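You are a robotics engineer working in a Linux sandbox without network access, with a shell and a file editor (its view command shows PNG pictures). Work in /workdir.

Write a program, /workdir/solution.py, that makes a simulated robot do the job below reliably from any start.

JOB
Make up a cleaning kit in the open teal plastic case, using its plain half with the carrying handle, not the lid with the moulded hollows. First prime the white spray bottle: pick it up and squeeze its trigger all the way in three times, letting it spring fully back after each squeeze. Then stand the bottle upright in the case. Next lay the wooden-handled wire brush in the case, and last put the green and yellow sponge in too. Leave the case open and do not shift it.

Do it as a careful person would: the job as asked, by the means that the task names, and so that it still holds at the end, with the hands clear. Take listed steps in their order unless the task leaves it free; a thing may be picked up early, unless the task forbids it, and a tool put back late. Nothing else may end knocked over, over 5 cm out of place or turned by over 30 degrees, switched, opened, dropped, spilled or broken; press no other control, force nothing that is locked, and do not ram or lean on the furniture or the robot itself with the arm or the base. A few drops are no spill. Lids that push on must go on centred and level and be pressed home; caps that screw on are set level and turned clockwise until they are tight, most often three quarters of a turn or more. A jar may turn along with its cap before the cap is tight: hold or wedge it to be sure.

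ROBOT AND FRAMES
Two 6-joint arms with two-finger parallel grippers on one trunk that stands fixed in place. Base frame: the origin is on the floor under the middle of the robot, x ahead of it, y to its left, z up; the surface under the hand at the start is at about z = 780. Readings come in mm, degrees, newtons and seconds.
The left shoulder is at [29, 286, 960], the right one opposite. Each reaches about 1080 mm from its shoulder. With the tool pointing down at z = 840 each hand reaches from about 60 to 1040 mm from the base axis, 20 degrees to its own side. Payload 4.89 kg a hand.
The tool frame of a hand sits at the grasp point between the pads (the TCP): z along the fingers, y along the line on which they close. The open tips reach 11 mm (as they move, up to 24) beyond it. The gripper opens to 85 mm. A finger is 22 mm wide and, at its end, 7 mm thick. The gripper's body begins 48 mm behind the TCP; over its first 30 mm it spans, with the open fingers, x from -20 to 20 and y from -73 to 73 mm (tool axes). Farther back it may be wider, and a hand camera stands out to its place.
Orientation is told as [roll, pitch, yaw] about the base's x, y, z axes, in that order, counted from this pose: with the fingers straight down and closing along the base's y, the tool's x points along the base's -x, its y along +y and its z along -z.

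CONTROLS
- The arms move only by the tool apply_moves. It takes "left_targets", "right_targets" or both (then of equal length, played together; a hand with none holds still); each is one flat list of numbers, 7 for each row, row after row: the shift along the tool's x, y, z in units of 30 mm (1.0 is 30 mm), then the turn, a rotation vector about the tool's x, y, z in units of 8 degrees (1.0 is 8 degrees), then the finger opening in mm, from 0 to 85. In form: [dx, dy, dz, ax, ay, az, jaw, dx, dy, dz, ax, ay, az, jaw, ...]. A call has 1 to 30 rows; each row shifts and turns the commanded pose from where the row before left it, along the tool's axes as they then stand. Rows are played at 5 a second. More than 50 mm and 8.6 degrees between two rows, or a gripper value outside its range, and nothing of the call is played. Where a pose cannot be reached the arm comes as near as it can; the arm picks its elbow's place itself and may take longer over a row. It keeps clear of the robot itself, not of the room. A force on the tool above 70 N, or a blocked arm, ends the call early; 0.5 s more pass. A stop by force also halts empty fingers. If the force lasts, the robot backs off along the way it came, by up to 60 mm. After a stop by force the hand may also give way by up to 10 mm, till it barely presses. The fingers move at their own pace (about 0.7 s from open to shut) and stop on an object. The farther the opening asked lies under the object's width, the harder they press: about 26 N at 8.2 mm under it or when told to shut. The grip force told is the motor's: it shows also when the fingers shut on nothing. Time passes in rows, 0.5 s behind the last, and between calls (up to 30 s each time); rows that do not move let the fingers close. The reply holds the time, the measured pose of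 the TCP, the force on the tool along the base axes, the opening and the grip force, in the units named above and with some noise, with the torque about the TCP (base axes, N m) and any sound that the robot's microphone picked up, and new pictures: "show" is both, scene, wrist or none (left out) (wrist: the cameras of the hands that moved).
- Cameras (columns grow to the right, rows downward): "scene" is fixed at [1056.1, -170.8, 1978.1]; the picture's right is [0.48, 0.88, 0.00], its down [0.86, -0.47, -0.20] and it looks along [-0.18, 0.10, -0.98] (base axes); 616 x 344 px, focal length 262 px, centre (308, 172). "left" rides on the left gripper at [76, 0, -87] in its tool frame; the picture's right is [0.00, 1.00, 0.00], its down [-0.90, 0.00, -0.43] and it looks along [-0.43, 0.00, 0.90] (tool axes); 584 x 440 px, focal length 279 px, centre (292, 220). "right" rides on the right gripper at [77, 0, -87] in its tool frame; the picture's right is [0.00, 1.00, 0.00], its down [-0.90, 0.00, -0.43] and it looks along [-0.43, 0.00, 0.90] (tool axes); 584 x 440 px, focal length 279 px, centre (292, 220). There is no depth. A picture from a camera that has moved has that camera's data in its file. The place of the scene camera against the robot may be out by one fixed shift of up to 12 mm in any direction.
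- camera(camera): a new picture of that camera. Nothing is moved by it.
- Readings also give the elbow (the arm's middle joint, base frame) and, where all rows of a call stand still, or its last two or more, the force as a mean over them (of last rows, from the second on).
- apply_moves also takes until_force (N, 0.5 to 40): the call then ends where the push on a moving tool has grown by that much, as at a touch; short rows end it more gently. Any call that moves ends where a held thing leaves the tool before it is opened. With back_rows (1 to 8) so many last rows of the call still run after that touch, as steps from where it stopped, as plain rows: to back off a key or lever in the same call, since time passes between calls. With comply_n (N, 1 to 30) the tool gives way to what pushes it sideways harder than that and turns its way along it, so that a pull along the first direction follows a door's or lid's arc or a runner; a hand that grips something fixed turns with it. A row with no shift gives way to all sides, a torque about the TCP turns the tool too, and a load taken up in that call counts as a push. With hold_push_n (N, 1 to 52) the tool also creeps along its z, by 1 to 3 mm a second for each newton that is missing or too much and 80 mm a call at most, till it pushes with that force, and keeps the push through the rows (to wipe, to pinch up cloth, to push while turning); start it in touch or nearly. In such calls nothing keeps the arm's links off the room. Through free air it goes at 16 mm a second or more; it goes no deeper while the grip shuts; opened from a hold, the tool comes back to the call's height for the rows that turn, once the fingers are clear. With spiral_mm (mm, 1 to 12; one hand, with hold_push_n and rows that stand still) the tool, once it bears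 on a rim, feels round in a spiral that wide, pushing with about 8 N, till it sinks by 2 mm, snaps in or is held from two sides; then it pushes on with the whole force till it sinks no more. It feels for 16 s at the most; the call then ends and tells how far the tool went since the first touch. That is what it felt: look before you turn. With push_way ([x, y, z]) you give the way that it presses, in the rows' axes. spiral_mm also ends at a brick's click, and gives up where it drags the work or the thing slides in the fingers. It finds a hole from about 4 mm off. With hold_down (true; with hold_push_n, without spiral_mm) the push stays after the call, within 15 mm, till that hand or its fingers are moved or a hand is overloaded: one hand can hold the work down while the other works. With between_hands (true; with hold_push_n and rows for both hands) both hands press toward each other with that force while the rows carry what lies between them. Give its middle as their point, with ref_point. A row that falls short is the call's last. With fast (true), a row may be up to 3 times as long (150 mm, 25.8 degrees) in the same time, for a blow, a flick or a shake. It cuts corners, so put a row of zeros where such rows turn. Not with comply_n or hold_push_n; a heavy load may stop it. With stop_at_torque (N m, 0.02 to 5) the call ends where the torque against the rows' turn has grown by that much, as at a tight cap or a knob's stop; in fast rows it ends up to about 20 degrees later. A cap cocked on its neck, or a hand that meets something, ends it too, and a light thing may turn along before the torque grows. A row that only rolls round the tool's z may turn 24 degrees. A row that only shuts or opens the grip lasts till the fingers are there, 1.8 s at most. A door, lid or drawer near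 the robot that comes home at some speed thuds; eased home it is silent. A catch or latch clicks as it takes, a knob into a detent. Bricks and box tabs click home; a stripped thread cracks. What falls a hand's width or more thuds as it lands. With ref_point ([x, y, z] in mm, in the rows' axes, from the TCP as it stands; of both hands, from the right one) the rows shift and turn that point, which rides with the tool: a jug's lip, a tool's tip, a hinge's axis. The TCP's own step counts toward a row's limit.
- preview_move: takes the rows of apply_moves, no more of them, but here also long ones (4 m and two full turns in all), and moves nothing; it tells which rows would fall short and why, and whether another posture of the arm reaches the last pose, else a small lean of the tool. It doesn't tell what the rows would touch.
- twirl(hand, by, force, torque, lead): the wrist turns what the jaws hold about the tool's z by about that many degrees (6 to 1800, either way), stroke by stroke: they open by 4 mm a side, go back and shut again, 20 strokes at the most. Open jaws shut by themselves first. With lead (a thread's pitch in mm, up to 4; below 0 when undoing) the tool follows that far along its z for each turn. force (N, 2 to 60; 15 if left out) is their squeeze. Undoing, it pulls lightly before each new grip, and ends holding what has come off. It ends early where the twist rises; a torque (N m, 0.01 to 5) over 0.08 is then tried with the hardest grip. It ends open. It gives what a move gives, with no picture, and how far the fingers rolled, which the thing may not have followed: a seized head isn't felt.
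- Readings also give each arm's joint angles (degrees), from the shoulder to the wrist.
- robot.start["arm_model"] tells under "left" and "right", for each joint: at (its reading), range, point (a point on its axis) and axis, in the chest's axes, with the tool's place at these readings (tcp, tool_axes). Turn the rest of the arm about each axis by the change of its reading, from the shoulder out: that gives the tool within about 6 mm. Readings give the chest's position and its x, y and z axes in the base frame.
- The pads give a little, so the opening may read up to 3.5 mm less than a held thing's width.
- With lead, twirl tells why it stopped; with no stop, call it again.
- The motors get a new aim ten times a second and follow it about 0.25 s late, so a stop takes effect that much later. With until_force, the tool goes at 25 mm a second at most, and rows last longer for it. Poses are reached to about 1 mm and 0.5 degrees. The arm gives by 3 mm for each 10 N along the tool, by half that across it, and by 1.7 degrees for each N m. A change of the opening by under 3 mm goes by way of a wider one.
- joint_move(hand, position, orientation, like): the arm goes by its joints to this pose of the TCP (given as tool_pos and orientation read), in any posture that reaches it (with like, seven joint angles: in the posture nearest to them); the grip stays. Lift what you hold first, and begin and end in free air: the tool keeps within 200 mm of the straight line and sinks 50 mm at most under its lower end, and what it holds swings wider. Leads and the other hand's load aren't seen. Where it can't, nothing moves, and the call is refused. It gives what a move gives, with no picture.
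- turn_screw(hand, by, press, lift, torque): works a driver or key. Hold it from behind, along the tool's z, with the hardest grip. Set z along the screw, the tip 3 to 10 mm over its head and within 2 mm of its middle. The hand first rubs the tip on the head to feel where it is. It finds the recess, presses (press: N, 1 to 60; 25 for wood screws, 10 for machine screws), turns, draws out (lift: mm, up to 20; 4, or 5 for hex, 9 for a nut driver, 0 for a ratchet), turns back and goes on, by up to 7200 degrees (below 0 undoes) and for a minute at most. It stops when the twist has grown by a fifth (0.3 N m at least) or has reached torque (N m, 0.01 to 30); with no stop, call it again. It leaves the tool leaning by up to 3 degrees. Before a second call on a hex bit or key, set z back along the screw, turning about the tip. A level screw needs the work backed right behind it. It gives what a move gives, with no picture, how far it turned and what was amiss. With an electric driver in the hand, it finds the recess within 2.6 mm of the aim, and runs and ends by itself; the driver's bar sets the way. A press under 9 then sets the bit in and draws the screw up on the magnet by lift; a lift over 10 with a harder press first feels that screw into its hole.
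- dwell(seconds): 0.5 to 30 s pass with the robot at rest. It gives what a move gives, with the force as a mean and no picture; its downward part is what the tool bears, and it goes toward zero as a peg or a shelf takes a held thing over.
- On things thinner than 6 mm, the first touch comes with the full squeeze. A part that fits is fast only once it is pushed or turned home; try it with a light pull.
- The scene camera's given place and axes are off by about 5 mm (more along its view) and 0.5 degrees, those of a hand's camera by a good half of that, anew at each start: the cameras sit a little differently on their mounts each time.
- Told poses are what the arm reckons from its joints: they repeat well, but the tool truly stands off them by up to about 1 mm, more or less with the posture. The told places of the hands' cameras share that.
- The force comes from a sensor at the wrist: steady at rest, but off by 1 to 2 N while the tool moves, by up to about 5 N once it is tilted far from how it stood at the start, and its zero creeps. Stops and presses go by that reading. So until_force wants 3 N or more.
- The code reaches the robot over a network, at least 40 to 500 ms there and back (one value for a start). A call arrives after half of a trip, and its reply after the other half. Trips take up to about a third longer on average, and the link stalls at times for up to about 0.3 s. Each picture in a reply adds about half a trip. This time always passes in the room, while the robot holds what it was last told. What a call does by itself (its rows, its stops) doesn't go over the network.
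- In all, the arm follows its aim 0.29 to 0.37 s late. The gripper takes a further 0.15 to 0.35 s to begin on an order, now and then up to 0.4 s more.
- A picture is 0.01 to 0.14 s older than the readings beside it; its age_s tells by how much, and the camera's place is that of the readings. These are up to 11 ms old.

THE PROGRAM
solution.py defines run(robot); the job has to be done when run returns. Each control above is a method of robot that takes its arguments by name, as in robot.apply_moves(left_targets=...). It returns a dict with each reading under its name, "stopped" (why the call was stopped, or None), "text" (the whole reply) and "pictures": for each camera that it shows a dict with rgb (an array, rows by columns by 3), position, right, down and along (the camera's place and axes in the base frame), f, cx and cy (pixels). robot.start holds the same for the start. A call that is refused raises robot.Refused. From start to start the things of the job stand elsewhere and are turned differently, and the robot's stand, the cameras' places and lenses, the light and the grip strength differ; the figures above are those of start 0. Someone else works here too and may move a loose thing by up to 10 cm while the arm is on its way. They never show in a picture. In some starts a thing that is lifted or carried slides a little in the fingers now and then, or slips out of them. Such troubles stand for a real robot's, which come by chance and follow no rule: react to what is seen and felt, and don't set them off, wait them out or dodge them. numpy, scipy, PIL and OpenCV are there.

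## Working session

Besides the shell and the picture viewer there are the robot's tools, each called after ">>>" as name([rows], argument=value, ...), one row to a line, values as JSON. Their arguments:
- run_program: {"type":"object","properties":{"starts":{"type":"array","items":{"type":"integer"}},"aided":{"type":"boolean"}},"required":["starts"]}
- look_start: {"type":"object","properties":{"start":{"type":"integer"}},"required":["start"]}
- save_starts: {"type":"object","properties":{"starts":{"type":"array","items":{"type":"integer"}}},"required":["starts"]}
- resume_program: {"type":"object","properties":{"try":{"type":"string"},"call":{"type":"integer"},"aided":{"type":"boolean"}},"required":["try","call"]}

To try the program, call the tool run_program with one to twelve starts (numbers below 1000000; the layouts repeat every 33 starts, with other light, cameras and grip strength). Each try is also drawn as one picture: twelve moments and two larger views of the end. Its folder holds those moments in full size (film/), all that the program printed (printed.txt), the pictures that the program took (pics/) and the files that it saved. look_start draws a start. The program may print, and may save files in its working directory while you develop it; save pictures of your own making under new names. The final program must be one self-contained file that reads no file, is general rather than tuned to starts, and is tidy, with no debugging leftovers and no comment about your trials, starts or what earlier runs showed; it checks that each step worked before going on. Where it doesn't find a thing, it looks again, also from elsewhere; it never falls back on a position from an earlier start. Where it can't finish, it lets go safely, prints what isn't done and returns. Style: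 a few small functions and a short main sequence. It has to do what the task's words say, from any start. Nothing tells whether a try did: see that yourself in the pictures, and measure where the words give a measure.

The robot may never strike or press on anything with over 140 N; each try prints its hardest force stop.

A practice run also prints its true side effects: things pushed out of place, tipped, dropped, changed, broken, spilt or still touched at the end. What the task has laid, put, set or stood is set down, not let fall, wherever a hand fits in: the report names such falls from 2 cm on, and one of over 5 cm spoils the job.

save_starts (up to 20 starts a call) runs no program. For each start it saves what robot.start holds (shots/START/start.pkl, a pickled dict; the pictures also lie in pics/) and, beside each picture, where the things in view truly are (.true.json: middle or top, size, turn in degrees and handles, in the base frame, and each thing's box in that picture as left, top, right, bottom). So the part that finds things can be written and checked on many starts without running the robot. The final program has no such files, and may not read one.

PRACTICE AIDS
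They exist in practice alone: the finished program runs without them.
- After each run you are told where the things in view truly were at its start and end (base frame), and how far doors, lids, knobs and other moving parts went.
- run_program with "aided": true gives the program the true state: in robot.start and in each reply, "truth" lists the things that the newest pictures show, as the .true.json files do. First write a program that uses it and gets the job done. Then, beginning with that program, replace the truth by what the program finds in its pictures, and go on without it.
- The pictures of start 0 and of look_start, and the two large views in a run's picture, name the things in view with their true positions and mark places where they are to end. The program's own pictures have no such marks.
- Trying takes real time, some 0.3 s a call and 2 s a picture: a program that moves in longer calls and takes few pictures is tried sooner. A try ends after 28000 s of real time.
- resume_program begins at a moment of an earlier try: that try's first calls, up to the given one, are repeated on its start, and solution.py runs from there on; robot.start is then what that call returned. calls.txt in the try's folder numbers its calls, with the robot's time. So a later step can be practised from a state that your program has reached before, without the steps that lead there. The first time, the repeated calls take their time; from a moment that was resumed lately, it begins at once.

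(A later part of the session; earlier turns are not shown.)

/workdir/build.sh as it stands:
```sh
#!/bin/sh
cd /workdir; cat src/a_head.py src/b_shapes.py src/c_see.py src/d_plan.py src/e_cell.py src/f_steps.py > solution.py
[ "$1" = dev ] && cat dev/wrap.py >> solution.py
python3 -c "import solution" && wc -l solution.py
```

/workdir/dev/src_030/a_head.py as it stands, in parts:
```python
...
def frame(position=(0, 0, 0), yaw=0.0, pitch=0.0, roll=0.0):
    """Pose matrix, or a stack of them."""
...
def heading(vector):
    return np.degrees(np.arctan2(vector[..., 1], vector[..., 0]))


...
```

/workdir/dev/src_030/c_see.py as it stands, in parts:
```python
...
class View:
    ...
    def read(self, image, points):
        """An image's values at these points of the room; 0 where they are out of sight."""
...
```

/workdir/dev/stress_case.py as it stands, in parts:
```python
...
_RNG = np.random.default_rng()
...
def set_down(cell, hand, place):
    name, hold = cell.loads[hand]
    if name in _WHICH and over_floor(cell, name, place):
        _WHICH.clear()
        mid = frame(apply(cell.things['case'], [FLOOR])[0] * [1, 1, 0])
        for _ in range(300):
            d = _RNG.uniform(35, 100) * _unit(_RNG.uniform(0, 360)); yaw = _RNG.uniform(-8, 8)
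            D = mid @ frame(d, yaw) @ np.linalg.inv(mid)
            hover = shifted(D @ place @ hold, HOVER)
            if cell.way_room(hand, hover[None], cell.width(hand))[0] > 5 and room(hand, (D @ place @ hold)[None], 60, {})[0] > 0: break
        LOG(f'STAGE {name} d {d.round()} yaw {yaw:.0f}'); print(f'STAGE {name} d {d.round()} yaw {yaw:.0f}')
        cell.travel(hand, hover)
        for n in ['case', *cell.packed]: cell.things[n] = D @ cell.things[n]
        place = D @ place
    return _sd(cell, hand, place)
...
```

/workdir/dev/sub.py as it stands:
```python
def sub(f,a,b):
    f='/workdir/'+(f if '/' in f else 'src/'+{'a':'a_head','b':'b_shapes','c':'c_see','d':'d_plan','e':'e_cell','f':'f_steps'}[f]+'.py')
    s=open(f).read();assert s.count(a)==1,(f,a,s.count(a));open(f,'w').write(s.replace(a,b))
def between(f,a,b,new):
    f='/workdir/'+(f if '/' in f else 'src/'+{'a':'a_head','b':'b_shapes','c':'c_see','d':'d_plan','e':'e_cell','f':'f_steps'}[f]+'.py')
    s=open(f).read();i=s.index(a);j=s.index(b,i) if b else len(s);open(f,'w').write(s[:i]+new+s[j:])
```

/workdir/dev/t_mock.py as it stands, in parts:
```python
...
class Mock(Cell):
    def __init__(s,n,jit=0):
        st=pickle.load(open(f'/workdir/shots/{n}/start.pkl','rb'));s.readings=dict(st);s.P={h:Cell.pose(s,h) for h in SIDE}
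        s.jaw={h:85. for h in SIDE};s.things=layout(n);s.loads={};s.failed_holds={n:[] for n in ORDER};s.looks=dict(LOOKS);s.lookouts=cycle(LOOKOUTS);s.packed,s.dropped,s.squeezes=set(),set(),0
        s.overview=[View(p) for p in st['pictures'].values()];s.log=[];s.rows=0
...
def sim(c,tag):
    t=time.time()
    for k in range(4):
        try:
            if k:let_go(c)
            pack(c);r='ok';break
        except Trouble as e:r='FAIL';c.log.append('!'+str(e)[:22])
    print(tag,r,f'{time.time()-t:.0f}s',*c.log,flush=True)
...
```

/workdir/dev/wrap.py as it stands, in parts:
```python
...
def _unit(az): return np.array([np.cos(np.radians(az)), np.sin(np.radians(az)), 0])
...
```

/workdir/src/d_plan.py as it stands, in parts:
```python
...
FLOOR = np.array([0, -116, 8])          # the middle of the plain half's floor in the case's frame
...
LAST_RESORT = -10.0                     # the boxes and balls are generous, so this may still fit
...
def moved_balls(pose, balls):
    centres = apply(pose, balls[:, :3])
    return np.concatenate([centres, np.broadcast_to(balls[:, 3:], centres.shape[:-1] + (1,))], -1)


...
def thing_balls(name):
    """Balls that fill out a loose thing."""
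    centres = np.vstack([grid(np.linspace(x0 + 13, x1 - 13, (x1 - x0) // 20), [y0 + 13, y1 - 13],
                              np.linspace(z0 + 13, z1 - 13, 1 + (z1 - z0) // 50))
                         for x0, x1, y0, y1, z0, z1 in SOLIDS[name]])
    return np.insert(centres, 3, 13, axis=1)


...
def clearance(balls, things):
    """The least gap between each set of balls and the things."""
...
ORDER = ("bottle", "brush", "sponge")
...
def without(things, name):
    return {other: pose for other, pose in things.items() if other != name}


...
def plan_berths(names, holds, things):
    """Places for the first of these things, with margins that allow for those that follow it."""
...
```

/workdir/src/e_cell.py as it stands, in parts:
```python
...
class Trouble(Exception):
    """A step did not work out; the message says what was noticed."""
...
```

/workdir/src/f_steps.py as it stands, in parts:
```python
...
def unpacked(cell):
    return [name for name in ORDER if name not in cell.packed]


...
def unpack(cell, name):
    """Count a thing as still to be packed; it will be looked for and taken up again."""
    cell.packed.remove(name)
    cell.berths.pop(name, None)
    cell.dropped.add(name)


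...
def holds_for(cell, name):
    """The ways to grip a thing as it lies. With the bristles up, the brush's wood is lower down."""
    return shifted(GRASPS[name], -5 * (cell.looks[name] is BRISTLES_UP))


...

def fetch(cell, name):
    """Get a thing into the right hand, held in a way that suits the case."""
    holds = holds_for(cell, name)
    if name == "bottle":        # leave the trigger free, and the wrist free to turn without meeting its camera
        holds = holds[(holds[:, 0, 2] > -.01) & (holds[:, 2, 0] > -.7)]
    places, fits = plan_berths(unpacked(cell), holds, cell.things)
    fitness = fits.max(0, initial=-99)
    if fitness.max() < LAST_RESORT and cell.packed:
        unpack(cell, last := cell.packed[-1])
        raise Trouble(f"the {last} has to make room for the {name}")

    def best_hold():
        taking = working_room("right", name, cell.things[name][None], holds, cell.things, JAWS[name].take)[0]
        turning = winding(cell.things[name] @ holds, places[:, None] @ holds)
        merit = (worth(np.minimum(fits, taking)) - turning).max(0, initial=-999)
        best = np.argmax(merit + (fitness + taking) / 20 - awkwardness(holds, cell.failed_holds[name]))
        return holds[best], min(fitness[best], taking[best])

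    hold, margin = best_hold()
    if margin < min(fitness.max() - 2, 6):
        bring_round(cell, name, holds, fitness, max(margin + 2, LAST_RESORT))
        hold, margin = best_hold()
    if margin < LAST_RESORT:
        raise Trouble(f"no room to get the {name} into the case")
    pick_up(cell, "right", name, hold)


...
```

```bash
cd /workdir/dev; head -12 t_fall.py | cut -c1-200; sed -i 's/s.packed,s.dropped,s.squeezes=set(),set(),0/s.packed,s.berths,s.dropped,s.squeezes=[],{},set(),0/' t_mock.py; cat > t_room.py <<'E'
exec(open('/workdir/dev/t_mock.py').read().split("if __name__")[0])
import traceback
def one(n):
    c=Mock(n%33);rng=np.random.default_rng(n);c.squeezes=3
    for name in ORDER[:1+(n%3==0)]:
        for _ in range(3000):
            P=c.things['case']@frame(FLOOR+[rng.uniform(-110,110),rng.uniform(-70,70),0],rng.uniform(0,360))
            if clearance(moved_balls(P[None],thing_balls(name)),without(c.things,name))[0]>0:
                c.things[name]=P;c.packed.append(name);break
    tag=f"{n} {[ (np.linalg.inv(c.things['case'])@c.things[k])[:2,3].round().astype(int).tolist() for k in c.packed]}"
    try: sim(c,tag)
    except Exception: print(tag,'CRASH',traceback.format_exc()[-600:])
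for n in map(int,sys.argv[1:]):one(n)
E
nproc; seq 0 47 | OMP_NUM_THREADS=1 timeout 560 xargs -P $(nproc) -n 3 python3 t_room.py 2>&1 | cut -c1-260
```

```text
import sys,glob,pickle,time,types
exec(''.join(open(f'/workdir/src/{f}.py').read() for f in('a_head','b_shapes','c_see','d_plan','e_cell','f_steps')))
src=open('/workdir/dev/wrap.py').read();exec(src[src.index('def _unit'):src.index('_S = {')])
def groups(run):
    fs=sorted(glob.glob(f'/workdir/runs/{run}/snap*'))
    return [fs[k-2:k+2] for k,f in enumerate(fs) if 'scene' in f and k+1<len(fs) and 'right' in fs[k+1]]
def load(g):
    vs=[];T={};raw={}
    for f in g:
        s=pickle.load(open(f,'rb'));v=View(s['pic'],s['wood']);v.open=s['open'];vs.append(v.discount_floor());T.update(_tposes(s['truth']));raw.update({t['name']:t for t in s['truth'] or []})
    return vs,T,raw
if __name__=='__main__':
2
Traceback (most recent call last):
  File "/workdir/dev/t_room.py", line 1, in <module>
    exec(open('/workdir/dev/t_mock.py').read().split("if __name__")[0])
    ~~~~^^^^^^^^^^^^^^^^^^^^^^^^^^^^^^^^^^^^^^^^^^^^^^^^^^^^^^^^^^^^^^^
  File "<string>", line 4
    exec(open('/workdir/dev/t_fall.py').read().split("
                                                     ^
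SyntaxError: unterminated string literal (detected at line 4)
Traceback (most recent call last):
  File "/workdir/dev/t_room.py", line 1, in <module>
    exec(open('/workdir/dev/t_mock.py').read().split("if __name__")[0])
    ~~~~^^^^^^^^^^^^^^^^^^^^^^^^^^^^^^^^^^^^^^^^^^^^^^^^^^^^^^^^^^^^^^^
  File "<string>", line 4
    exec(open('/workdir/dev/t_fall.py').read().split("
                                                     ^
SyntaxError: unterminated string literal (detected at line 4)
Traceback (most recent call last):
Traceback (most recent call last):
  File "/workdir/dev/t_room.py", line 1, in <module>
    exec(open('/workdir/dev/t_mock.py').read().split("if __name__")[0])
    ~~~~^^^^^^^^^^^^^^^^^^^^^^^^^^^^^^^^^^^^^^^^^^^^^^^^^^^^^^^^^^^^^^^
  File "<string>", line 4
    exec(open('/workdir/dev/t_fall.py').read().split("
                                                     ^
SyntaxError: unterminated string literal (detected at line 4)
  File "/workdir/dev/t_room.py", line 1, in <module>
    exec(open('/workdir/dev/t_mock.py').read().split("if __name__")[0])
    ~~~~^^^^^^^^^^^^^^^^^^^^^^^^^^^^^^^^^^^^^^^^^^^^^^^^^^^^^^^^^^^^^^^
  File "<string>", line 4
    exec(open('/workdir/dev/t_fall.py').read().split("
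                                                     ^
SyntaxError: unterminated string literal (detected at line 4)
Traceback (most recent call last):
  File "/workdir/dev/t_room.py", line 1, in <module>
    exec(open('/workdir/dev/t_mock.py').read().split("if __name__")[0])
    ~~~~^^^^^^^^^^^^^^^^^^^^^^^^^^^^^^^^^^^^^^^^^^^^^^^^^^^^^^^^^^^^^^^
  File "<string>", line 4
    exec(open('/workdir/dev/t_fall.py').read().split("
                                                     ^
SyntaxError: unterminated string literal (detected at line 4)
Traceback (most recent call last):
  File "/workdir/dev/t_room.py", line 1, in <module>
    exec(open('/workdir/dev/t_mock.py').read().split("if __name__")[0])
    ~~~~^^^^^^^^^^^^^^^^^^^^^^^^^^^^^^^^^^^^^^^^^^^^^^^^^^^^^^^^^^^^^^^
  File "<string>", line 4
    exec(open('/workdir/dev/t_fall.py').read().split("
                                                     ^
SyntaxError: unterminated string literal (detected at line 4)
Traceback (most recent call last):
  File "/workdir/dev/t_room.py", line 1, in <module>
    exec(open('/workdir/dev/t_mock.py').read().split("if __name__")[0])
    ~~~~^^^^^^^^^^^^^^^^^^^^^^^^^^^^^^^^^^^^^^^^^^^^^^^^^^^^^^^^^^^^^^^
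  File "<string>", line 4
    exec(open('/workdir/dev/t_fall.py').read().split("
                                                     ^
SyntaxError: unterminated string literal (detected at line 4)
Traceback (most recent call last):
  File "/workdir/dev/t_room.py", line 1, in <module>
    exec(open('/workdir/dev/t_mock.py').read().split("if __name__")[0])
    ~~~~^^^^^^^^^^^^^^^^^^^^^^^^^^^^^^^^^^^^^^^^^^^^^^^^^^^^^^^^^^^^^^^
  File "<string>", line 4
    exec(open('/workdir/dev/t_fall.py').read().split("
                                                     ^
SyntaxError: unterminated string literal (detected at line 4)
Traceback (most recent call last):
  File "/workdir/dev/t_room.py", line 1, in <module>
    exec(open('/workdir/dev/t_mock.py').read().split("if __name__")[0])
    ~~~~^^^^^^^^^^^^^^^^^^^^^^^^^^^^^^^^^^^^^^^^^^^^^^^^^^^^^^^^^^^^^^^
  File "<string>", line 4
    exec(open('/workdir/dev/t_fall.py').read().split("
                                                     ^
SyntaxError: unterminated string literal (detected at line 4)
Traceback (most recent call last):
  File "/workdir/dev/t_room.py", line 1, in <module>
    exec(open('/workdir/dev/t_mock.py').read().split("if __name__")[0])
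    ~~~~^^^^^^^^^^^^^^^^^^^^^^^^^^^^^^^^^^^^^^^^^^^^^^^^^^^^^^^^^^^^^^^
  File "<string>", line 4
    exec(open('/workdir/dev/t_fall.py').read().split("
                                                     ^
SyntaxError: unterminated string literal (detected at line 4)
Traceback (most recent call last):
Traceback (most recent call last):
  File "/workdir/dev/t_room.py", line 1, in <module>
    exec(open('/workdir/dev/t_mock.py').read().split("if __name__")[0])
    ~~~~^^^^^^^^^^^^^^^^^^^^^^^^^^^^^^^^^^^^^^^^^^^^^^^^^^^^^^^^^^^^^^^
  File "<string>", line 4
    exec(open('/workdir/dev/t_fall.py').read().split("
                                                     ^
SyntaxError: unterminated string literal (detected at line 4)
  File "/workdir/dev/t_room.py", line 1, in <module>
    exec(open('/workdir/dev/t_mock.py').read().split("if __name__")[0])
    ~~~~^^^^^^^^^^^^^^^^^^^^^^^^^^^^^^^^^^^^^^^^^^^^^^^^^^^^^^^^^^^^^^^
  File "<string>", line 4
    exec(open('/workdir/dev/t_fall.py').read().split("
                                                     ^
SyntaxError: unterminated string literal (detected at line 4)
Traceback (most recent call last):
  File "/workdir/dev/t_room.py", line 1, in <module>
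    exec(open('/workdir/dev/t_mock.py').read().split("if __name__")[0])
    ~~~~^^^^^^^^^^^^^^^^^^^^^^^^^^^^^^^^^^^^^^^^^^^^^^^^^^^^^^^^^^^^^^^
  File "<string>", line 4
    exec(open('/workdir/dev/t_fall.py').read().split("
                                                     ^
SyntaxError: unterminated string literal (detected at line 4)
Traceback (most recent call last):
  File "/workdir/dev/t_room.py", line 1, in <module>
    exec(open('/workdir/dev/t_mock.py').read().split("if __name__")[0])
    ~~~~^^^^^^^^^^^^^^^^^^^^^^^^^^^^^^^^^^^^^^^^^^^^^^^^^^^^^^^^^^^^^^^
  File "<string>", line 4
    exec(open('/workdir/dev/t_fall.py').read().split("
                                                     ^
SyntaxError: unterminated string literal (detected at line 4)
Traceback (most recent call last):
  File "/workdir/dev/t_room.py", line 1, in <module>
    exec(open('/workdir/dev/t_mock.py').read().split("if __name__")[0])
    ~~~~^^^^^^^^^^^^^^^^^^^^^^^^^^^^^^^^^^^^^^^^^^^^^^^^^^^^^^^^^^^^^^^
  File "<string>", line 4
    exec(open('/workdir/dev/t_fall.py').read().split("
                                                     ^
SyntaxError: unterminated string literal (detected at line 4)
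Traceback (most recent call last):
  File "/workdir/dev/t_room.py", line 1, in <module>
    exec(open('/workdir/dev/t_mock.py').read().split("if __name__")[0])
    ~~~~^^^^^^^^^^^^^^^^^^^^^^^^^^^^^^^^^^^^^^^^^^^^^^^^^^^^^^^^^^^^^^^
  File "<string>", line 4
    exec(open('/workdir/dev/t_fall.py').read().split("
                                                     ^
SyntaxError: unterminated string literal (detected at line 4)
```

```bash
cd /workdir/dev; sed -i '1s/.split("if __name__")/.rsplit("if __name__",1)/' t_room.py; seq 0 35 | OMP_NUM_THREADS=1 timeout 560 xargs -P 2 -n 3 python3 t_room.py 2>&1 | cut -c1-230 | head -60
```

```text
0 [[30, -148], [-13, -52]] ok 1s Rsp(20) v(10)
3 [[-91, -153], [22, -128]] ok 1s Rsp(20) v(3)
1 [[72, -129]] ok 13s Lbr(20) v(20) Rbr(20) v(6) Rsp(20) v(2)
2 [[-52, -144]] ok 11s Rbr(20) rbr:m13/e1,up368,5s v(1) Rsp(20) v(4)
6 [[8, -138], [-8, -61]] ok 1s Rsp(20) v(7)
4 [[-92, -101]] ok 31s !the bottle has to make Rbo~10(20) v(20) r:m20/e14,up5,4s Rbo(20) rbo:m16/e16,up138,0s v(15) Lbr(20) v(20) Rbr(20) rbr:m19/e10,up138,3s v(6) Rsp(20) rsp:m20/e4,up138,0s v(3)
7 [[-60, -144]] ok 10s Rbr(20) rbr:m20/e4,up278,5s v(4) Rsp(20) rsp:m20/e10,up138,1s v(4)
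5 [[67, -73]] ok 11s Rbr(20) v(12) Rsp(20) v(9)
8 [[-14, -134]] ok 27s !the bottle has to make Rbo~-20(20) v(20) Rbo(19) v(13) Rbr(20) v(12) Rsp(20) v(9)
9 [[61, -86], [23, -139]] FAIL 23s !the brush has to make  !no room to get the bru !no room to get the bru !no room to get the bru
12 [[-71, -137], [-17, -62]] ok 1s Rsp(20) v(14)
10 [[-77, -114]] ok 31s !the bottle has to make Rbo(20) v(15) Rbr(20) rbr:m20/e16,up98,2s v(10) Rsp(20) v(6)
13 [[107, -146]] ok 33s !the bottle has to make Rbo(20) v(18) Rbr(20) v(9) Rsp(20) v(8)
11 [[-82, -116]] ok 5s Rbr(20) v(2) Rsp(20) v(11)
15 [[-100, -106], [2, -122]] ok 1s Rsp(20) v(5)
14 [[73, -135]] ok 28s !the bottle has to make Rbo(20) v(13) Rbr(20) v(12) Rsp(20) v(9)
18 [[-22, -86], [-8, -170]] ok 1s Rsp(20) v(6)
16 [[15, -126]] ok 36s !the bottle has to make Rbo(20) v(20) Rbo(20) v(20) Rbr(20) v(11) Rsp(20) v(9)
17 [[76, -163]] ok 10s Rbr(20) v(7) Lsp(20) v(20) Rsp(20) v(7)
19 [[-97, -143]] ok 23s !the bottle has to make Rbo~-10(20) v(20) Rbo(19) rbo:m13/e6,up135,4s v(6) Rbr(20) v(8) Rsp(20) v(4)
21 [[62, -101], [-20, -169]] ok 5s Lsp(20) v(20) Rsp(20) v(12)
22 [[-29, -158]] ok 6s Rbr(20) v(6) Rsp(20) v(2)
23 [[43, -96]] ok 12s Rbr(20) rbr:m4/e2,up73,5s v(2) Rsp(20) v(6)
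24 [[-37, -129], [-9, -50]] ok 1s Rsp(20) v(8)
20 [[-48, -121]] ok 28s !the bottle has to make Rbo(20) v(13) Rbr(20) v(8) Rsp(20) v(5)
25 [[-60, -79]] ok 10s Rbr(20) v(9) Rsp(20) v(5)
27 [[44, -142], [-11, -82]] FAIL 13s !the brush has to make  !the bottle has to make !no room to get the bot !no room to get the bot
26 [[-2, -153]] ok 13s Rbr(20) !no clear way for the r v(20) Rbr(20) v(-4) Rsp(20) v(-5)
30 [[-58, -126], [-13, -54]] ok 1s Rsp(20) v(13)
28 [[63, -140]] ok 34s !the bottle has to make Rbo(20) v(20) Rbo(20) v(13) Lbr(20) v(20) Rbr(20) v(14) Rsp(20) v(9)
31 [[-6, -91]] FAIL 27s Rbr(20) v(0) !the brush has to make  Rbr(-4) v(-1) !the brush has to make  Rbr(-4) v(-1) !the brush has to make  Rbr(-4) v(-1) !the brush has to make 
29 [[-99, -115]] ok 10s Rbr(20) v(9) Lsp(20) v(20) Rsp(20) v(7)
32 [[-75, -106]] ok 9s Lbr(20) v(20) Rbr(20) v(3) Rsp(20) v(12)
33 [[-12, -106], [-10, -178]] FAIL 6s !the brush has to make  Rbr(-5) v(-2) !the brush has to make  Rbr(-6) v(-2) !the brush has to make  Rbr(-6) v(-2) !the brush has to make 
34 [[33, -118]] ok 35s !the bottle has to make Rbo~-20(20) v(20) Rbo(20) v(13) Rbr(17) rbr:m13/e6,up138,1s v(9) Rsp(20) v(9)
35 [[-36, -122]] ok 29s !the bottle has to make Rbo(20) v(20) Rbo(20) v(11) Rbr(20) v(9) Rsp(20) v(5)
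```

```bash
cd /workdir/dev; python3 - <<'E'
from sub import *
sub('f', '''    if fitness.max() < LAST_RESORT and cell.packed:
        unpack(cell, last := cell.packed[-1])
        raise Trouble(f"the {last} has to make room for the {name}")
''', '''    if fitness.max() < 0 and cell.packed:
        make_room(cell, fitness.max() + 5)
''')
sub('f', '''def fetch(cell, name):''', '''def make_room(cell, least):
    """Have what was packed last placed anew, if that gives over `least` of room for the rest."""
    name = cell.packed[-1]
    if plan_berths([name, *unpacked(cell)], holds_for(cell, name), cell.things)[1].max(initial=-99) > least:
        unpack(cell, name)
        raise Trouble(f"the {name} leaves too little room in the case")


def fetch(cell, name):''')
E
sed -i 's/ORDER\[:1+(n%3==0)\]/ORDER[:1]/' t_room.py; (echo 31 26 23 33 9 27 2 11; seq 36 57) | OMP_NUM_THREADS=1 timeout 560 xargs -P 2 -n 2 python3 t_room.py 2>&1 | cut -c1-200 | head -60
```

```text
23 [[43, -96]] ok 11s Rbr(20) rbr:m4/e2,up73,5s v(2) Rsp(20) v(6)
31 [[-6, -91]] ok 45s !the bottle leaves too  Rbo~20(20) v(20) Rbo(20) v(12) Lbr(18) v(20) Rbr(20) v(9) Rsp(20) v(9)
33 [[-12, -106]] ok 43s !the bottle leaves too  Rbo(20) v(13) Lbr(19) v(20) Rbr(20) v(8) Rsp(20) v(5) r:m18/e7,up267,3s
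26 [[-2, -153]] ok 41s !the bottle leaves too  Rbo~-20(20) v(20) !no clear way for the r Rbo(20) v(13) Rbr(20) v(9) Rsp(20) v(9)
2 [[-52, -144]] ok 8s Rbr(20) rbr:m13/e1,up368,4s v(1) Rsp(20) v(4)
9 [[61, -86]] ok 44s !the bottle leaves too  Rbo(20) rbo:m20/e15,up158,0s v(20) Rbo(20) v(13) Rbr(20) v(12) Rsp(20) v(9)
11 [[-82, -116]] ok 6s Rbr(20) v(2) Rsp(20) v(11)
27 [[44, -142]] ok 38s !the bottle leaves too  Rbo~20(20) v(20) Rbo(20) v(20) Rbr(20) v(12) Rsp(20) v(9)
36 [[-70, -130]] ok 44s !the bottle leaves too  Rbo(20) v(18) Rbr(9) rbr:m13/e-6,up138,3s v(9) Rsp(20) v(6)
37 [[45, -93]] ok 13s Rbr(4) rbr:m20/e4,up278,8s v(4) Rsp(4) v(4)
40 [[51, -89]] ok 9s Rbr(20) v(8) Rsp(20) v(5)
38 [[-3, -151]] ok 37s !the bottle leaves too  Rbo~-10(20) v(20) Rbo(20) v(9) Rbr(20) v(10) Rsp(20) v(7)
41 [[3, -102]] ok 25s !the bottle leaves too  Rbo(20) v(10) Rbr(20) v(9) Rsp(20) v(7)
39 [[0, -110]] ok 42s !the bottle leaves too  Rbo(20) v(20) Lbr(20) v(20) Rbr(20) v(12) Rsp(20) v(9)
44 [[-83, -150]] ok 10s Lbr(20) v(20) Rbr(20) v(7) Rsp(20) v(6)
42 [[60, -125]] ok 36s !the bottle leaves too  Rbo~-20(20) v(20) Rbo(20) v(17) Rbr(20) v(11) Rsp(20) v(9)
43 [[75, -104]] ok 8s Rbr(20) v(5) Rsp(20) v(14)
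46 [[28, -77]] ok 9s Rbr(20) v(7) Rsp(20) v(3)
45 [[16, -112]] ok 38s !the bottle leaves too  Rbo(20) v(20) Rbo(20) v(20) Rbr(20) v(10) Rsp(20) v(7)
47 [[53, -80]] ok 32s !the bottle leaves too  Rbo(20) v(13) Rbr(20) v(12) Rsp(20) v(9)
50 [[63, -69]] ok 16s Rbr(20) rbr:m17/e17,up278,3s v(11) Lsp(16) v(20) Rsp(20) v(9)
48 [[-25, -103]] ok 41s !the bottle leaves too  Rbo(20) v(20) Rbo(20) v(11) Rbr(20) v(14) Rsp(20) v(9)
49 [[-30, -103]] ok 3s Rbr(20) v(2) Rsp(20) v(5)
52 [[25, -106]] ok 5s Rbr(20) v(6) Rsp(4) v(4)
53 [[70, -89]] ok 9s Rbr(20) v(9) Rsp(20) v(9)
54 [[-61, -113]] ok 4s Rbr(20) v(4) Rsp(20) v(9)
51 [[97, -143]] ok 35s !the bottle leaves too  Rbo(20) v(17) Rbr(20) v(11) Rsp(20) v(9)
56 [[49, -110]] ok 20s Rbr(20) !no clear way for the r v(20) Rbr(20) rbr:m14/e4,up56,3s v(2) r:m20/e12,up349,2s Rsp(20) v(9)
55 [[-59, -117]] ok 38s !the bottle leaves too  Rbo(20) v(20) Rbr(20) v(12) Rsp(20) v(9)
57 [[41, -120]] ok 25s !the bottle leaves too  Rbo(20) v(20) Rbo(20) v(14) Rbr(12) v(7) Rsp(20) v(9)
```

```bash
cd /workdir/dev; python3 - <<'E'
from sub import *
sub('dev/stress_case.py', "yaw = _RNG.uniform(-8, 8)\n", """yaw = _RNG.uniform(-8, 8)
            if name != 'brush':
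                to = cell.things['brush'] if name == 'sponge' else mid
                side = cell.things['case'][:3, 1] * np.sign(cell.things['case'][:3, 1] @ (to - place)[:3, 3])
                d = _RNG.uniform(40, 75) * _unit(heading(side) + _RNG.uniform(-35, 35))
""")
E
cp stress_case.py stress.py; cd ..; ./build.sh dev
```

```text
1277 solution.py
```

>>> run_program(starts=[172,173,176,181,182,183,184,185,186,187], aided=true)

```text
start 172: the program ran to its end; ended at 506 s after 162 calls; force stops 0; side effects: none; picture: runs/037_start172/film.png
truly, at the start (base frame, mm): spray bottle middle [874.0, 59.0, 915.0], turned 54.0 degrees; spray bottle trigger middle [853.0, 29.0, 1005.0], turned to -0.0 degrees (shut 0.0, open 20.0); teal tool case top [930.0, -344.0, 788.0], turned -95.0 degrees; wire brush middle [496.0, 146.0, 800.0], turned -47.0 degrees; sponge middle [728.0, 134.0, 796.0]; tool case middle [895.0, -343.0, 816.0], turned -92.0 degrees; tester test key middle [849.0, 286.0, 852.0], slid to -0.0 (shut 0.0, open 2.0); steel surface plate middle [417.0, 35.0, 786.0], turned -45.0 degrees
truly, at the end (base frame, mm): spray bottle middle [956.0, -412.0, 923.0], turned -152.0 degrees; spray bottle trigger middle [989.0, -395.0, 1013.0], turned to -0.0 degrees (shut 0.0, open 20.0); teal tool case top [930.0, -344.0, 788.0], turned -95.0 degrees; wire brush middle [880.0, -335.0, 808.0], turned -101.0 degrees; sponge middle [967.0, -294.0, 804.0]; tool case middle [895.0, -343.0, 816.0], turned -92.0 degrees
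truly, parts that move: spray bottle trigger turns from 0 (shut) to 20 (open) degrees: -0 at the start, -0 to -0 on the way, -0 at the end; tester test key slides from 0 (shut) to 2 (open) mm: -0 at the start, -0 to -0 on the way, -0 at the end; tester run key slides from 0 (shut) to 2 (open) mm: -0 at the start, -0 to -0 on the way, -0 at the end; grinder switch slides from 0 (shut) to 12 (open) mm: 0 at the start, 0 to 0 on the way, 0 at the end; tool case lid turns from 0 (shut) to 175 (open) degrees: 175 at the start, 175 to 175 on the way, 175 at the end; inner tool case latch turns from 0 (shut) to 100 (open) degrees: 17 at the start, 17 to 17 on the way, 17 at the end; outer tool case latch turns from 0 (shut) to 100 (open) degrees: 17 at the start, 17 to 17 on the way, 17 at the end
Setback: the bottle is no longer between the fingers.
Setback: the bottle is no longer between the fingers.
STAGE bottle d [-42. -18.   0.] yaw 7
Setback: the case is not where it was expected.
Setback: the bottle leaves too little room in the case.
The bottle is primed and the kit is packed.

start 173: the program ran to its end; ended at 227 s after 81 calls; force stops 0; side effects: none; picture: runs/037_start173/film.png
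truly, at the start (base frame, mm): spray bottle middle [1074.0, 92.0, 915.0], turned 164.0 degrees; teal tool case top [992.0, -401.0, 788.0], turned -152.0 degrees; wire brush middle [564.0, 150.0, 800.0], turned 168.0 degrees; sponge middle [764.0, 99.0, 796.0]; tool case middle [974.0, -371.0, 816.0], turned -149.0 degrees; steel surface plate middle [453.0, 0.0, 786.0], turned -45.0 degrees; tester test key middle [885.0, 251.0, 852.0], slid to -0.0 (shut 0.0, open 2.0)
truly, at the end (base frame, mm): spray bottle middle [1041.0, -358.0, 923.0], turned -150.0 degrees; teal tool case top [992.0, -401.0, 788.0], turned -152.0 degrees; wire brush middle [1027.0, -432.0, 808.0], turned 23.0 degrees; sponge middle [933.0, -395.0, 804.0]; tool case middle [974.0, -371.0, 816.0], turned -149.0 degrees
truly, parts that move: tester test key slides from 0 (shut) to 2 (open) mm: -0 at the start, -0 to -0 on the way, -0 at the end; tester run key slides from 0 (shut) to 2 (open) mm: -0 at the start, -0 to -0 on the way, -0 at the end; grinder collet turns from 0 (shut) to 360 (open) degrees: 0 at the start, 0 to 0 on the way, 0 at the end; tool case lid turns from 0 (shut) to 175 (open) degrees: 175 at the start, 175 to 175 on the way, 175 at the end; carton bottom flap turns from -100 (shut) to 30 (open) degrees: 0.1 at the start, 0.1 to 0.1 on the way, 0.1 at the end; carton end flap turns from -70 (shut) to 40 (open) degrees: -0.1 at the start, -0.1 to -0.1 on the way, -0.1 at the end; carton top flap turns from -60 (shut) to 65 (open) degrees: 0 at the start, 0 to 0 on the way, 0 at the end; outer tool case latch turns from 0 (shut) to 100 (open) degrees: 17 at the start, 17 to 17 on the way, 17 at the end
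STAGE bottle d [  5. -51.   0.] yaw -0
Setback: the case is not where it was expected.
The bottle is primed and the kit is packed.

start 176: the program ran to its end; ended at 348 s after 118 calls; force stops 0; side effects: none; picture: runs/037_start176/film.png
truly, at the start (base frame, mm): spray bottle middle [781.0, -85.0, 915.0], turned 136.0 degrees; spray bottle trigger middle [807.0, -111.0, 1005.0], turned to -0.0 degrees (shut 0.0, open 20.0); teal tool case top [926.0, -330.0, 788.0], turned 128.0 degrees; wire brush middle [648.0, 300.0, 800.0], turned -96.0 degrees; sponge middle [728.0, 134.0, 796.0]; tool case middle [953.0, -307.0, 816.0], turned 131.0 degrees; inner tool case latch middle [553.0, -484.0, 894.0], turned to 17.0 degrees (shut 0.0, open 100.0); steel surface plate middle [417.0, 35.0, 786.0], turned -45.0 degrees; tester test key middle [849.0, 286.0, 852.0], slid to -0.0 (shut 0.0, open 2.0)
truly, at the end (base frame, mm): spray bottle middle [963.0, -414.0, 923.0], turned 131.0 degrees; teal tool case top [926.0, -330.0, 788.0], turned 128.0 degrees; wire brush middle [952.0, -298.0, 806.0], turned 131.0 degrees; sponge middle [871.0, -314.0, 804.0]; tool case middle [953.0, -307.0, 816.0], turned 131.0 degrees; inner tool case latch middle [553.0, -484.0, 894.0], turned to 17.0 degrees (shut 0.0, open 100.0)
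truly, parts that move: spray bottle trigger turns from 0 (shut) to 20 (open) degrees: -0 at the start, -0 to -0 on the way, -0 at the end; inner tool case latch turns from 0 (shut) to 100 (open) degrees: 17 at the start, 17 to 17 on the way, 17 at the end; tester test key slides from 0 (shut) to 2 (open) mm: -0 at the start, -0 to -0 on the way, -0 at the end; tool case lid turns from 0 (shut) to 175 (open) degrees: 175 at the start, 175 to 175 on the way, 175 at the end; tester run key slides from 0 (shut) to 2 (open) mm: -0 at the start, -0 to -0 on the way, -0 at the end; outer tool case latch turns from 0 (shut) to 100 (open) degrees: 17 at the start, 17 to 17 on the way, 17 at the end
STAGE bottle d [23. 44.  0.] yaw -6
Setback: the case is not where it was expected.
Setback: the bottle leaves too little room in the case.
Setback: the brush is no longer between the fingers.
The bottle is primed and the kit is packed.

start 181: the program ran to its end; ended at 253 s after 89 calls; force stops 0; side effects: none; picture: runs/037_start181/film.png
truly, at the start (base frame, mm): spray bottle middle [591.0, 28.0, 915.0], turned -79.0 degrees; spray bottle trigger middle [584.0, 64.0, 1005.0], turned to -0.0 degrees (shut 0.0, open 20.0); teal tool case top [864.0, -321.0, 788.0], turned 124.0 degrees; wire brush middle [634.0, 346.0, 800.0], turned 16.0 degrees; sponge middle [693.0, 170.0, 796.0]; tool case middle [892.0, -300.0, 816.0], turned 127.0 degrees; inner tool case latch middle [482.0, -451.0, 894.0], turned to 17.0 degrees (shut 0.0, open 100.0); steel surface plate middle [382.0, 71.0, 786.0], turned -45.0 degrees; tool case lid middle [677.0, -463.0, 816.0], turned to 175.0 degrees (shut 0.0, open 175.0); tester test key middle [814.0, 322.0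, 852.0], slid to -0.0 (shut 0.0, open 2.0); outer tool case latch middle [637.0, -655.0, 894.0], turned to 17.0 degrees (shut 0.0, open 100.0); tester run key middle [880.0, 255.0, 852.0], slid to -0.0 (shut 0.0, open 2.0)
truly, at the end (base frame, mm): spray bottle middle [889.0, -413.0, 923.0], turned 127.0 degrees; teal tool case top [864.0, -321.0, 788.0], turned 124.0 degrees; wire brush middle [889.0, -294.0, 808.0], turned -61.0 degrees; sponge middle [801.0, -299.0, 804.0]; tool case middle [892.0, -300.0, 816.0], turned 127.0 degrees; inner tool case latch middle [482.0, -451.0, 894.0], turned to 17.0 degrees (shut 0.0, open 100.0); outer tool case latch middle [637.0, -655.0, 894.0], turned to 17.0 degrees (shut 0.0, open 100.0)
truly, parts that move: spray bottle trigger turns from 0 (shut) to 20 (open) degrees: -0 at the start, -0 to -0 on the way, -0 at the end; inner tool case latch turns from 0 (shut) to 100 (open) degrees: 17 at the start, 17 to 17 on the way, 17 at the end; tool case lid turns from 0 (shut) to 175 (open) degrees: 175 at the start, 175 to 175 on the way, 175 at the end; tester test key slides from 0 (shut) to 2 (open) mm: -0 at the start, -0 to -0 on the way, -0 at the end; outer tool case latch turns from 0 (shut) to 100 (open) degrees: 17 at the start, 17 to 17 on the way, 17 at the end; tester run key slides from 0 (shut) to 2 (open) mm: -0 at the start, -0 to -0 on the way, -0 at the end
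STAGE brush d [38. 24.  0.] yaw -6
Setback: the brush met something on the way down.
The bottle is primed and the kit is packed.

start 182: the program ran to its end; ended at 424 s after 145 calls; force stops 0; side effects: none; picture: runs/037_start182/film.png
truly, at the start (base frame, mm): spray bottle middle [1030.0, -2.0, 915.0], turned -62.0 degrees; teal tool case top [865.0, -276.0, 788.0], turned 51.0 degrees; wire brush middle [663.0, 273.0, 800.0], turned 180.0 degrees; sponge middle [764.0, 99.0, 796.0]; tool case middle [893.0, -297.0, 816.0], turned 54.0 degrees; inner tool case latch middle [632.0, 53.0, 894.0], turned to 17.0 degrees (shut 0.0, open 100.0); outer tool case latch middle [480.0, -154.0, 894.0], turned to 17.0 degrees (shut 0.0, open 100.0); steel surface plate middle [453.0, 0.0, 786.0], turned -45.0 degrees; tester test key middle [885.0, 251.0, 852.0], slid to -0.0 (shut 0.0, open 2.0); tool case lid middle [676.0, -137.0, 816.0], turned to 175.0 degrees (shut 0.0, open 175.0); tester run key middle [951.0, 185.0, 852.0], slid to -0.0 (shut 0.0, open 2.0)
truly, at the end (base frame, mm): spray bottle middle [895.0, -242.0, 923.0], turned -132.0 degrees; teal tool case top [865.0, -276.0, 788.0], turned 51.0 degrees; wire brush middle [902.0, -318.0, 808.0], turned 46.0 degrees; sponge middle [793.0, -324.0, 804.0]; tool case middle [893.0, -297.0, 816.0], turned 54.0 degrees
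truly, parts that move: inner tool case latch turns from 0 (shut) to 100 (open) degrees: 17 at the start, 17 to 17 on the way, 17 at the end; outer tool case latch turns from 0 (shut) to 100 (open) degrees: 17 at the start, 17 to 17 on the way, 17 at the end; tester test key slides from 0 (shut) to 2 (open) mm: -0 at the start, -0 to -0 on the way, -0 at the end; tool case lid turns from 0 (shut) to 175 (open) degrees: 175 at the start, 175 to 175 on the way, 175 at the end; tester run key slides from 0 (shut) to 2 (open) mm: -0 at the start, -0 to -0 on the way, -0 at the end; spray bottle trigger turns from 0 (shut) to 20 (open) degrees: -0 at the start, -0 to -0 on the way, -0 at the end
Setback: the bottle is no longer between the fingers.
STAGE bottle d [ 20. -43.   0.] yaw -6
Setback: the case is not where it was expected.
Setback: the fingers did not close properly on the brush.
The bottle is primed and the kit is packed.

start 183: the program ran to its end; ended at 284 s after 102 calls; force stops 0; side effects: none; picture: runs/037_start183/film.png
truly, at the start (base frame, mm): spray bottle middle [1007.0, 31.0, 915.0], turned 130.0 degrees; teal tool case top [898.0, -377.0, 788.0], turned -125.0 degrees; wire brush middle [637.0, 316.0, 800.0], turned -113.0 degrees; sponge middle [728.0, 134.0, 796.0]; tool case middle [869.0, -359.0, 816.0], turned -122.0 degrees; tester test key middle [849.0, 286.0, 852.0], slid to -0.0 (shut 0.0, open 2.0); tester run key middle [916.0, 220.0, 852.0], slid to -0.0 (shut 0.0, open 2.0); steel surface plate middle [417.0, 35.0, 786.0], turned -45.0 degrees
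truly, at the end (base frame, mm): spray bottle middle [940.0, -293.0, 923.0], turned -140.0 degrees; teal tool case top [898.0, -377.0, 788.0], turned -125.0 degrees; wire brush middle [939.0, -394.0, 808.0], turned 50.0 degrees; sponge middle [851.0, -382.0, 804.0]; tool case middle [869.0, -359.0, 816.0], turned -122.0 degrees
truly, parts that move: tester test key slides from 0 (shut) to 2 (open) mm: -0 at the start, -0 to -0 on the way, -0 at the end; tester run key slides from 0 (shut) to 2 (open) mm: -0 at the start, -0 to -0 on the way, -0 at the end; spray bottle trigger turns from 0 (shut) to 20 (open) degrees: -0 at the start, -0 to -0 on the way, -0 at the end; tool case lid turns from 0 (shut) to 175 (open) degrees: 175 at the start, 175 to 175 on the way, 175 at the end; outer tool case latch turns from 0 (shut) to 100 (open) degrees: 17 at the start, 17 to 17 on the way, 17 at the end
STAGE bottle d [-37.  36.   0.] yaw -2
Setback: the case is not where it was expected.
The bottle is primed and the kit is packed.

start 184: the program ran to its end; ended at 434 s after 155 calls; force stops 0; side effects: none; picture: runs/037_start184/film.png
truly, at the start (base frame, mm): spray bottle middle [701.0, -41.0, 915.0], turned 87.0 degrees; spray bottle trigger middle [698.0, -78.0, 1005.0], turned to -0.0 degrees (shut 0.0, open 20.0); teal tool case top [1055.0, -346.0, 788.0], turned -21.0 degrees; wire brush middle [611.0, 168.0, 800.0], turned -55.0 degrees; sponge middle [799.0, 134.0, 796.0]; tool case middle [1044.0, -379.0, 816.0], turned -18.0 degrees; steel surface plate middle [488.0, 35.0, 786.0], turned -45.0 degrees
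truly, at the end (base frame, mm): spray bottle middle [1099.0, -336.0, 923.0], turned 163.0 degrees; teal tool case top [1055.0, -346.0, 788.0], turned -21.0 degrees; wire brush middle [1034.0, -390.0, 808.0], turned -25.0 degrees; sponge middle [994.0, -286.0, 804.0]; tool case middle [1044.0, -379.0, 816.0], turned -18.0 degrees
truly, parts that move: spray bottle trigger turns from 0 (shut) to 20 (open) degrees: -0 at the start, -0 to -0 on the way, -0 at the end; outer tool case latch turns from 0 (shut) to 100 (open) degrees: 17 at the start, 17 to 17.1 on the way, 17.1 at the end; tester run key slides from 0 (shut) to 2 (open) mm: -0 at the start, -0 to -0 on the way, -0 at the end; tester test key slides from 0 (shut) to 2 (open) mm: -0 at the start, -0 to -0 on the way, -0 at the end; tool case lid turns from 0 (shut) to 175 (open) degrees: 175 at the start, 175 to 175 on the way, 175 at the end; carton end flap turns from -70 (shut) to 40 (open) degrees: -0.1 at the start, -0.1 to -0.1 on the way, -0.1 at the end; inner tool case latch turns from 0 (shut) to 100 (open) degrees: 17 at the start, 17 to 17.1 on the way, 17.1 at the end; carton top flap turns from -60 (shut) to 65 (open) degrees: 0 at the start, 0 to 0 on the way, 0 at the end
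Setback: the bottle is no longer between the fingers.
Setback: the fingers did not close properly on the brush.
STAGE brush d [-34. -31.   0.] yaw -1
Setback: the brush met something on the way down.
The bottle is primed and the kit is packed.

start 185: the program ran to its end; ended at 363 s after 130 calls; force stops 0; side effects: none; picture: runs/037_start185/film.png
truly, at the start (base frame, mm): spray bottle middle [876.0, 41.0, 915.0], turned -22.0 degrees; spray bottle trigger middle [843.0, 56.0, 1005.0], turned to -0.0 degrees (shut 0.0, open 20.0); teal tool case top [962.0, -317.0, 788.0], turned -47.0 degrees; wire brush middle [683.0, 309.0, 800.0], turned -106.0 degrees; sponge middle [764.0, 99.0, 796.0]; tool case middle [938.0, -342.0, 816.0], turned -43.0 degrees; steel surface plate middle [453.0, 0.0, 786.0], turned -45.0 degrees; tester test key middle [884.0, 251.0, 852.0], slid to -0.0 (shut 0.0, open 2.0)
truly, at the end (base frame, mm): spray bottle middle [924.0, -227.0, 923.0], turned 152.0 degrees; teal tool case top [962.0, -317.0, 788.0], turned -47.0 degrees; wire brush middle [936.0, -355.0, 808.0], turned 142.0 degrees; sponge middle [1016.0, -319.0, 804.0]; tool case middle [938.0, -342.0, 816.0], turned -43.0 degrees
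truly, parts that move: spray bottle trigger turns from 0 (shut) to 20 (open) degrees: -0 at the start, -0 to -0 on the way, -0 at the end; tester test key slides from 0 (shut) to 2 (open) mm: -0 at the start, -0 to -0 on the way, -0 at the end; tester run key slides from 0 (shut) to 2 (open) mm: -0 at the start, -0 to -0 on the way, -0 at the end; outer tool case latch turns from 0 (shut) to 100 (open) degrees: 17 at the start, 17 to 17.1 on the way, 17.1 at the end; tool case lid turns from 0 (shut) to 175 (open) degrees: 175 at the start, 175 to 175 on the way, 175 at the end; inner tool case latch turns from 0 (shut) to 100 (open) degrees: 17 at the start, 17 to 17 on the way, 17 at the end
STAGE brush d [-55.  30.   0.] yaw -3
Setback: the case is not where it was expected.
The bottle is primed and the kit is packed.

start 186: the program ran to its end; ended at 259 s after 94 calls; force stops 0; side effects: none; picture: runs/037_start186/film.png
truly, at the start (base frame, mm): spray bottle middle [842.0, -105.0, 915.0], turned -59.0 degrees; teal tool case top [985.0, -386.0, 788.0], turned 129.0 degrees; wire brush middle [664.0, 409.0, 800.0], turned 39.0 degrees; sponge middle [728.0, 134.0, 796.0]; tool case middle [1011.0, -362.0, 816.0], turned 132.0 degrees; steel surface plate middle [417.0, 35.0, 786.0], turned -45.0 degrees; inner tool case latch middle [615.0, -547.0, 894.0], turned to 17.0 degrees (shut 0.0, open 100.0); tester test key middle [849.0, 286.0, 852.0], slid to -0.0 (shut 0.0, open 2.0); tester run key middle [916.0, 220.0, 852.0], slid to -0.0 (shut 0.0, open 2.0)
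truly, at the end (base frame, mm): spray bottle middle [1047.0, -399.0, 923.0], turned -140.0 degrees; spray bottle trigger middle [1075.0, -376.0, 1013.0], turned to -0.0 degrees (shut 0.0, open 20.0); teal tool case top [985.0, -386.0, 788.0], turned 129.0 degrees; wire brush middle [964.0, -424.0, 808.0], turned -56.0 degrees; sponge middle [987.0, -332.0, 804.0]; tool case middle [1011.0, -362.0, 816.0], turned 132.0 degrees; inner tool case latch middle [615.0, -547.0, 894.0], turned to 17.0 degrees (shut 0.0, open 100.0)
truly, parts that move: inner tool case latch turns from 0 (shut) to 100 (open) degrees: 17 at the start, 17 to 17 on the way, 17 at the end; tester test key slides from 0 (shut) to 2 (open) mm: -0 at the start, -0 to -0 on the way, -0 at the end; tester run key slides from 0 (shut) to 2 (open) mm: -0 at the start, -0 to -0 on the way, -0 at the end; spray bottle trigger turns from 0 (shut) to 20 (open) degrees: -0 at the start, -0 to -0 on the way, -0 at the end; tool case lid turns from 0 (shut) to 175 (open) degrees: 175 at the start, 175 to 175 on the way, 175 at the end; outer tool case latch turns from 0 (shut) to 100 (open) degrees: 17 at the start, 17 to 17 on the way, 17 at the end; carton end flap turns from -70 (shut) to 40 (open) degrees: -0.1 at the start, -0.1 to -0.1 on the way, -0.1 at the end; carton top flap turns from -60 (shut) to 65 (open) degrees: 0 at the start, 0 to 0 on the way, 0 at the end
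STAGE bottle d [18. 68.  0.] yaw -1
Setback: the case is not where it was expected.
The bottle is primed and the kit is packed.

start 187: the program ran to its end; ended at 446 s after 156 calls; force stops 0; side effects: none; picture: runs/037_start187/film.png
truly, at the start (base frame, mm): spray bottle middle [1002.0, 141.0, 915.0], turned -154.0 degrees; teal tool case top [878.0, -321.0, 788.0], turned 127.0 degrees; wire brush middle [525.0, 218.0, 800.0], turned -171.0 degrees; sponge middle [728.0, 134.0, 796.0]; tool case middle [905.0, -299.0, 816.0], turned 131.0 degrees; inner tool case latch middle [504.0, -472.0, 894.0], turned to 17.0 degrees (shut 0.0, open 100.0); steel surface plate middle [417.0, 35.0, 786.0], turned -45.0 degrees; tester test key middle [849.0, 286.0, 852.0], slid to -0.0 (shut 0.0, open 2.0); tester run key middle [916.0, 220.0, 852.0], slid to -0.0 (shut 0.0, open 2.0); tool case lid middle [699.0, -473.0, 816.0], turned to 175.0 degrees (shut 0.0, open 175.0)
truly, at the end (base frame, mm): spray bottle middle [903.0, -409.0, 923.0], turned 115.0 degrees; teal tool case top [878.0, -321.0, 788.0], turned 127.0 degrees; wire brush middle [917.0, -295.0, 808.0], turned -46.0 degrees; sponge middle [813.0, -296.0, 804.0]; tool case middle [905.0, -299.0, 816.0], turned 131.0 degrees; inner tool case latch middle [504.0, -472.0, 894.0], turned to 17.0 degrees (shut 0.0, open 100.0); outer tool case latch middle [670.0, -667.0, 894.0], turned to 17.0 degrees (shut 0.0, open 100.0)
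truly, parts that move: inner tool case latch turns from 0 (shut) to 100 (open) degrees: 17 at the start, 17 to 17 on the way, 17 at the end; tester test key slides from 0 (shut) to 2 (open) mm: -0 at the start, -0 to -0 on the way, -0 at the end; tester run key slides from 0 (shut) to 2 (open) mm: -0 at the start, -0 to -0 on the way, -0 at the end; tool case lid turns from 0 (shut) to 175 (open) degrees: 175 at the start, 175 to 175 on the way, 175 at the end; spray bottle trigger turns from 0 (shut) to 20 (open) degrees: -0 at the start, -0 to -0 on the way, -0 at the end; outer tool case latch turns from 0 (shut) to 100 (open) degrees: 17 at the start, 17 to 17 on the way, 17 at the end; grinder collet turns from 0 (shut) to 360 (open) degrees: 0 at the start, 0 to 0 on the way, 0 at the end; grinder switch slides from 0 (shut) to 12 (open) mm: 0 at the start, 0 to 0 on the way, 0 at the end
STAGE brush d [12. 55.  0.] yaw 0
Setback: the brush met something on the way down.
Setback: the brush is no longer between the fingers.
Setback: the brush is no longer between the fingers.
The bottle is primed and the kit is packed.
```

```bash
cd /workdir; rm -f dev/stress.py dev/preset.py; ./build.sh; awk 'length>120' solution.py; python3 -m pyflakes solution.py 2>&1 | head; diff dev/sol_030.py solution.py; cp solution.py dev/sol_038.py
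```

```text
1172 solution.py
python3.13: No module named pyflakes
448a449
> SAG = {"bottle": 40, "brush": 40, "sponge": 28}     # how much lower a thing may hang once it has slid in the fingers
493a495,496
>         if not (len(places) and len(spots)):
>             return places[:0], margin[:0]
585c588,590
<         self.packed, self.squeezes = set(), 0
---
>         self.packed = []        # what has been put into the case, in that order
>         self.berths = {}        # name: pose in the case's frame, of what has been seen to be in it
>         self.squeezes = 0
761a767,771
> def offset(name, pose, other):
>     """How far the parts of a thing are apart between two poses."""
>     return np.abs(apply(pose - other, thing_balls(name)[:, :3])).max()
> 
> 
765c775
<     if not convincing(fit) or np.abs(apply(fit.pose - cell.things[name], thing_balls(name)[:, :3])).max() > 30:
---
>     if not convincing(fit) or offset(name, fit.pose, cell.things[name]) > 30:
788a799,821
> def carry_along(cell):
>     """What is in the case goes where the case goes."""
>     cell.things.update({name: cell.things["case"] @ berth for name, berth in cell.berths.items()})
> 
> 
> def follow_case(cell):
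>     """See from afar whether someone has moved the case, while the right hand waits over it."""
>     cell.travel("left", tool(LOOKOUTS[0][0]), 85)
>     views = [cell.look(camera) for camera in ("left", "scene")]
>     fit = refine(LOOKS["case"], cell.things["case"], views, steps=(32, 16, 8, 4, 2))
>     if convincing(fit):
>         cell.things["case"] = fit.pose
>         carry_along(cell)
>         cell.overview += views
> 
> 
> def unpack(cell, name):
>     """Count a thing as still to be packed; it will be looked for and taken up again."""
>     cell.packed.remove(name)
>     cell.berths.pop(name, None)
>     cell.dropped.add(name)
> 
> 
790c823
<     """Look down into the case, and see that what was packed is still there."""
---
>     """Look down into the case. Tells which of the things put there are not on its floor, clear of its walls."""
793c826,828
<     for name in sorted(cell.packed):
---
>     carry_along(cell)
>     case, astray = cell.things["case"], []
>     for name in list(cell.packed):
795,797c830,837
<         if fit.evidence < -.2 * fit.area or not over_floor(cell, name, fit.pose):
<             cell.packed.remove(name)
<             cell.dropped.add(name)
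---
>         if convincing(fit, share=.6) and offset(name, fit.pose, cell.things[name]) > 15:
>             cell.things[name] = fit.pose
>         cell.berths[name] = np.linalg.inv(case) @ cell.things[name]
>         gap = clearance(moved_balls(cell.things[name][None], thing_balls(name)), {"case": case})[0]
>         if fit.evidence < -.2 * fit.area or not over_floor(cell, name, fit.pose) or gap < LAST_RESORT:
>             unpack(cell, name)
>             astray.append(name)
>     return astray
876c916
<     if cell.feel(hand, shifted(goal, -15), 22) > 55:
---
>     if cell.feel(hand, shifted(goal, -15), 22) > 15 + SAG[name]:
962a1003,1010
> def make_room(cell, least):
>     """Have what was packed last placed anew, if that gives over `least` of room for the rest."""
>     name = cell.packed[-1]
>     if plan_berths([name, *unpacked(cell)], holds_for(cell, name), cell.things)[1].max(initial=-99) > least:
>         unpack(cell, name)
>         raise Trouble(f"the {name} leaves too little room in the case")
> 
> 
969a1018,1019
>     if fitness.max() < 0 and cell.packed:
>         make_room(cell, fitness.max() + 5)
995,996c1045,1053
<     set_down(cell, "right", place)
<     cell.packed.add(name)
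---
>     try:
>         set_down(cell, "right", place)
>     except Trouble:
>         if "right" in cell.loads:
>             follow_case(cell)
>         raise
>     cell.packed.append(name)
>     if astray := inspect_case(cell):
>         raise Trouble(f"the {astray[0]} is not properly in the case")
1099,1101d1155
<     inspect_case(cell)
<     if unpacked(cell):
<         raise Trouble(f"the {unpacked(cell)[0]} is no longer where it was put")
```

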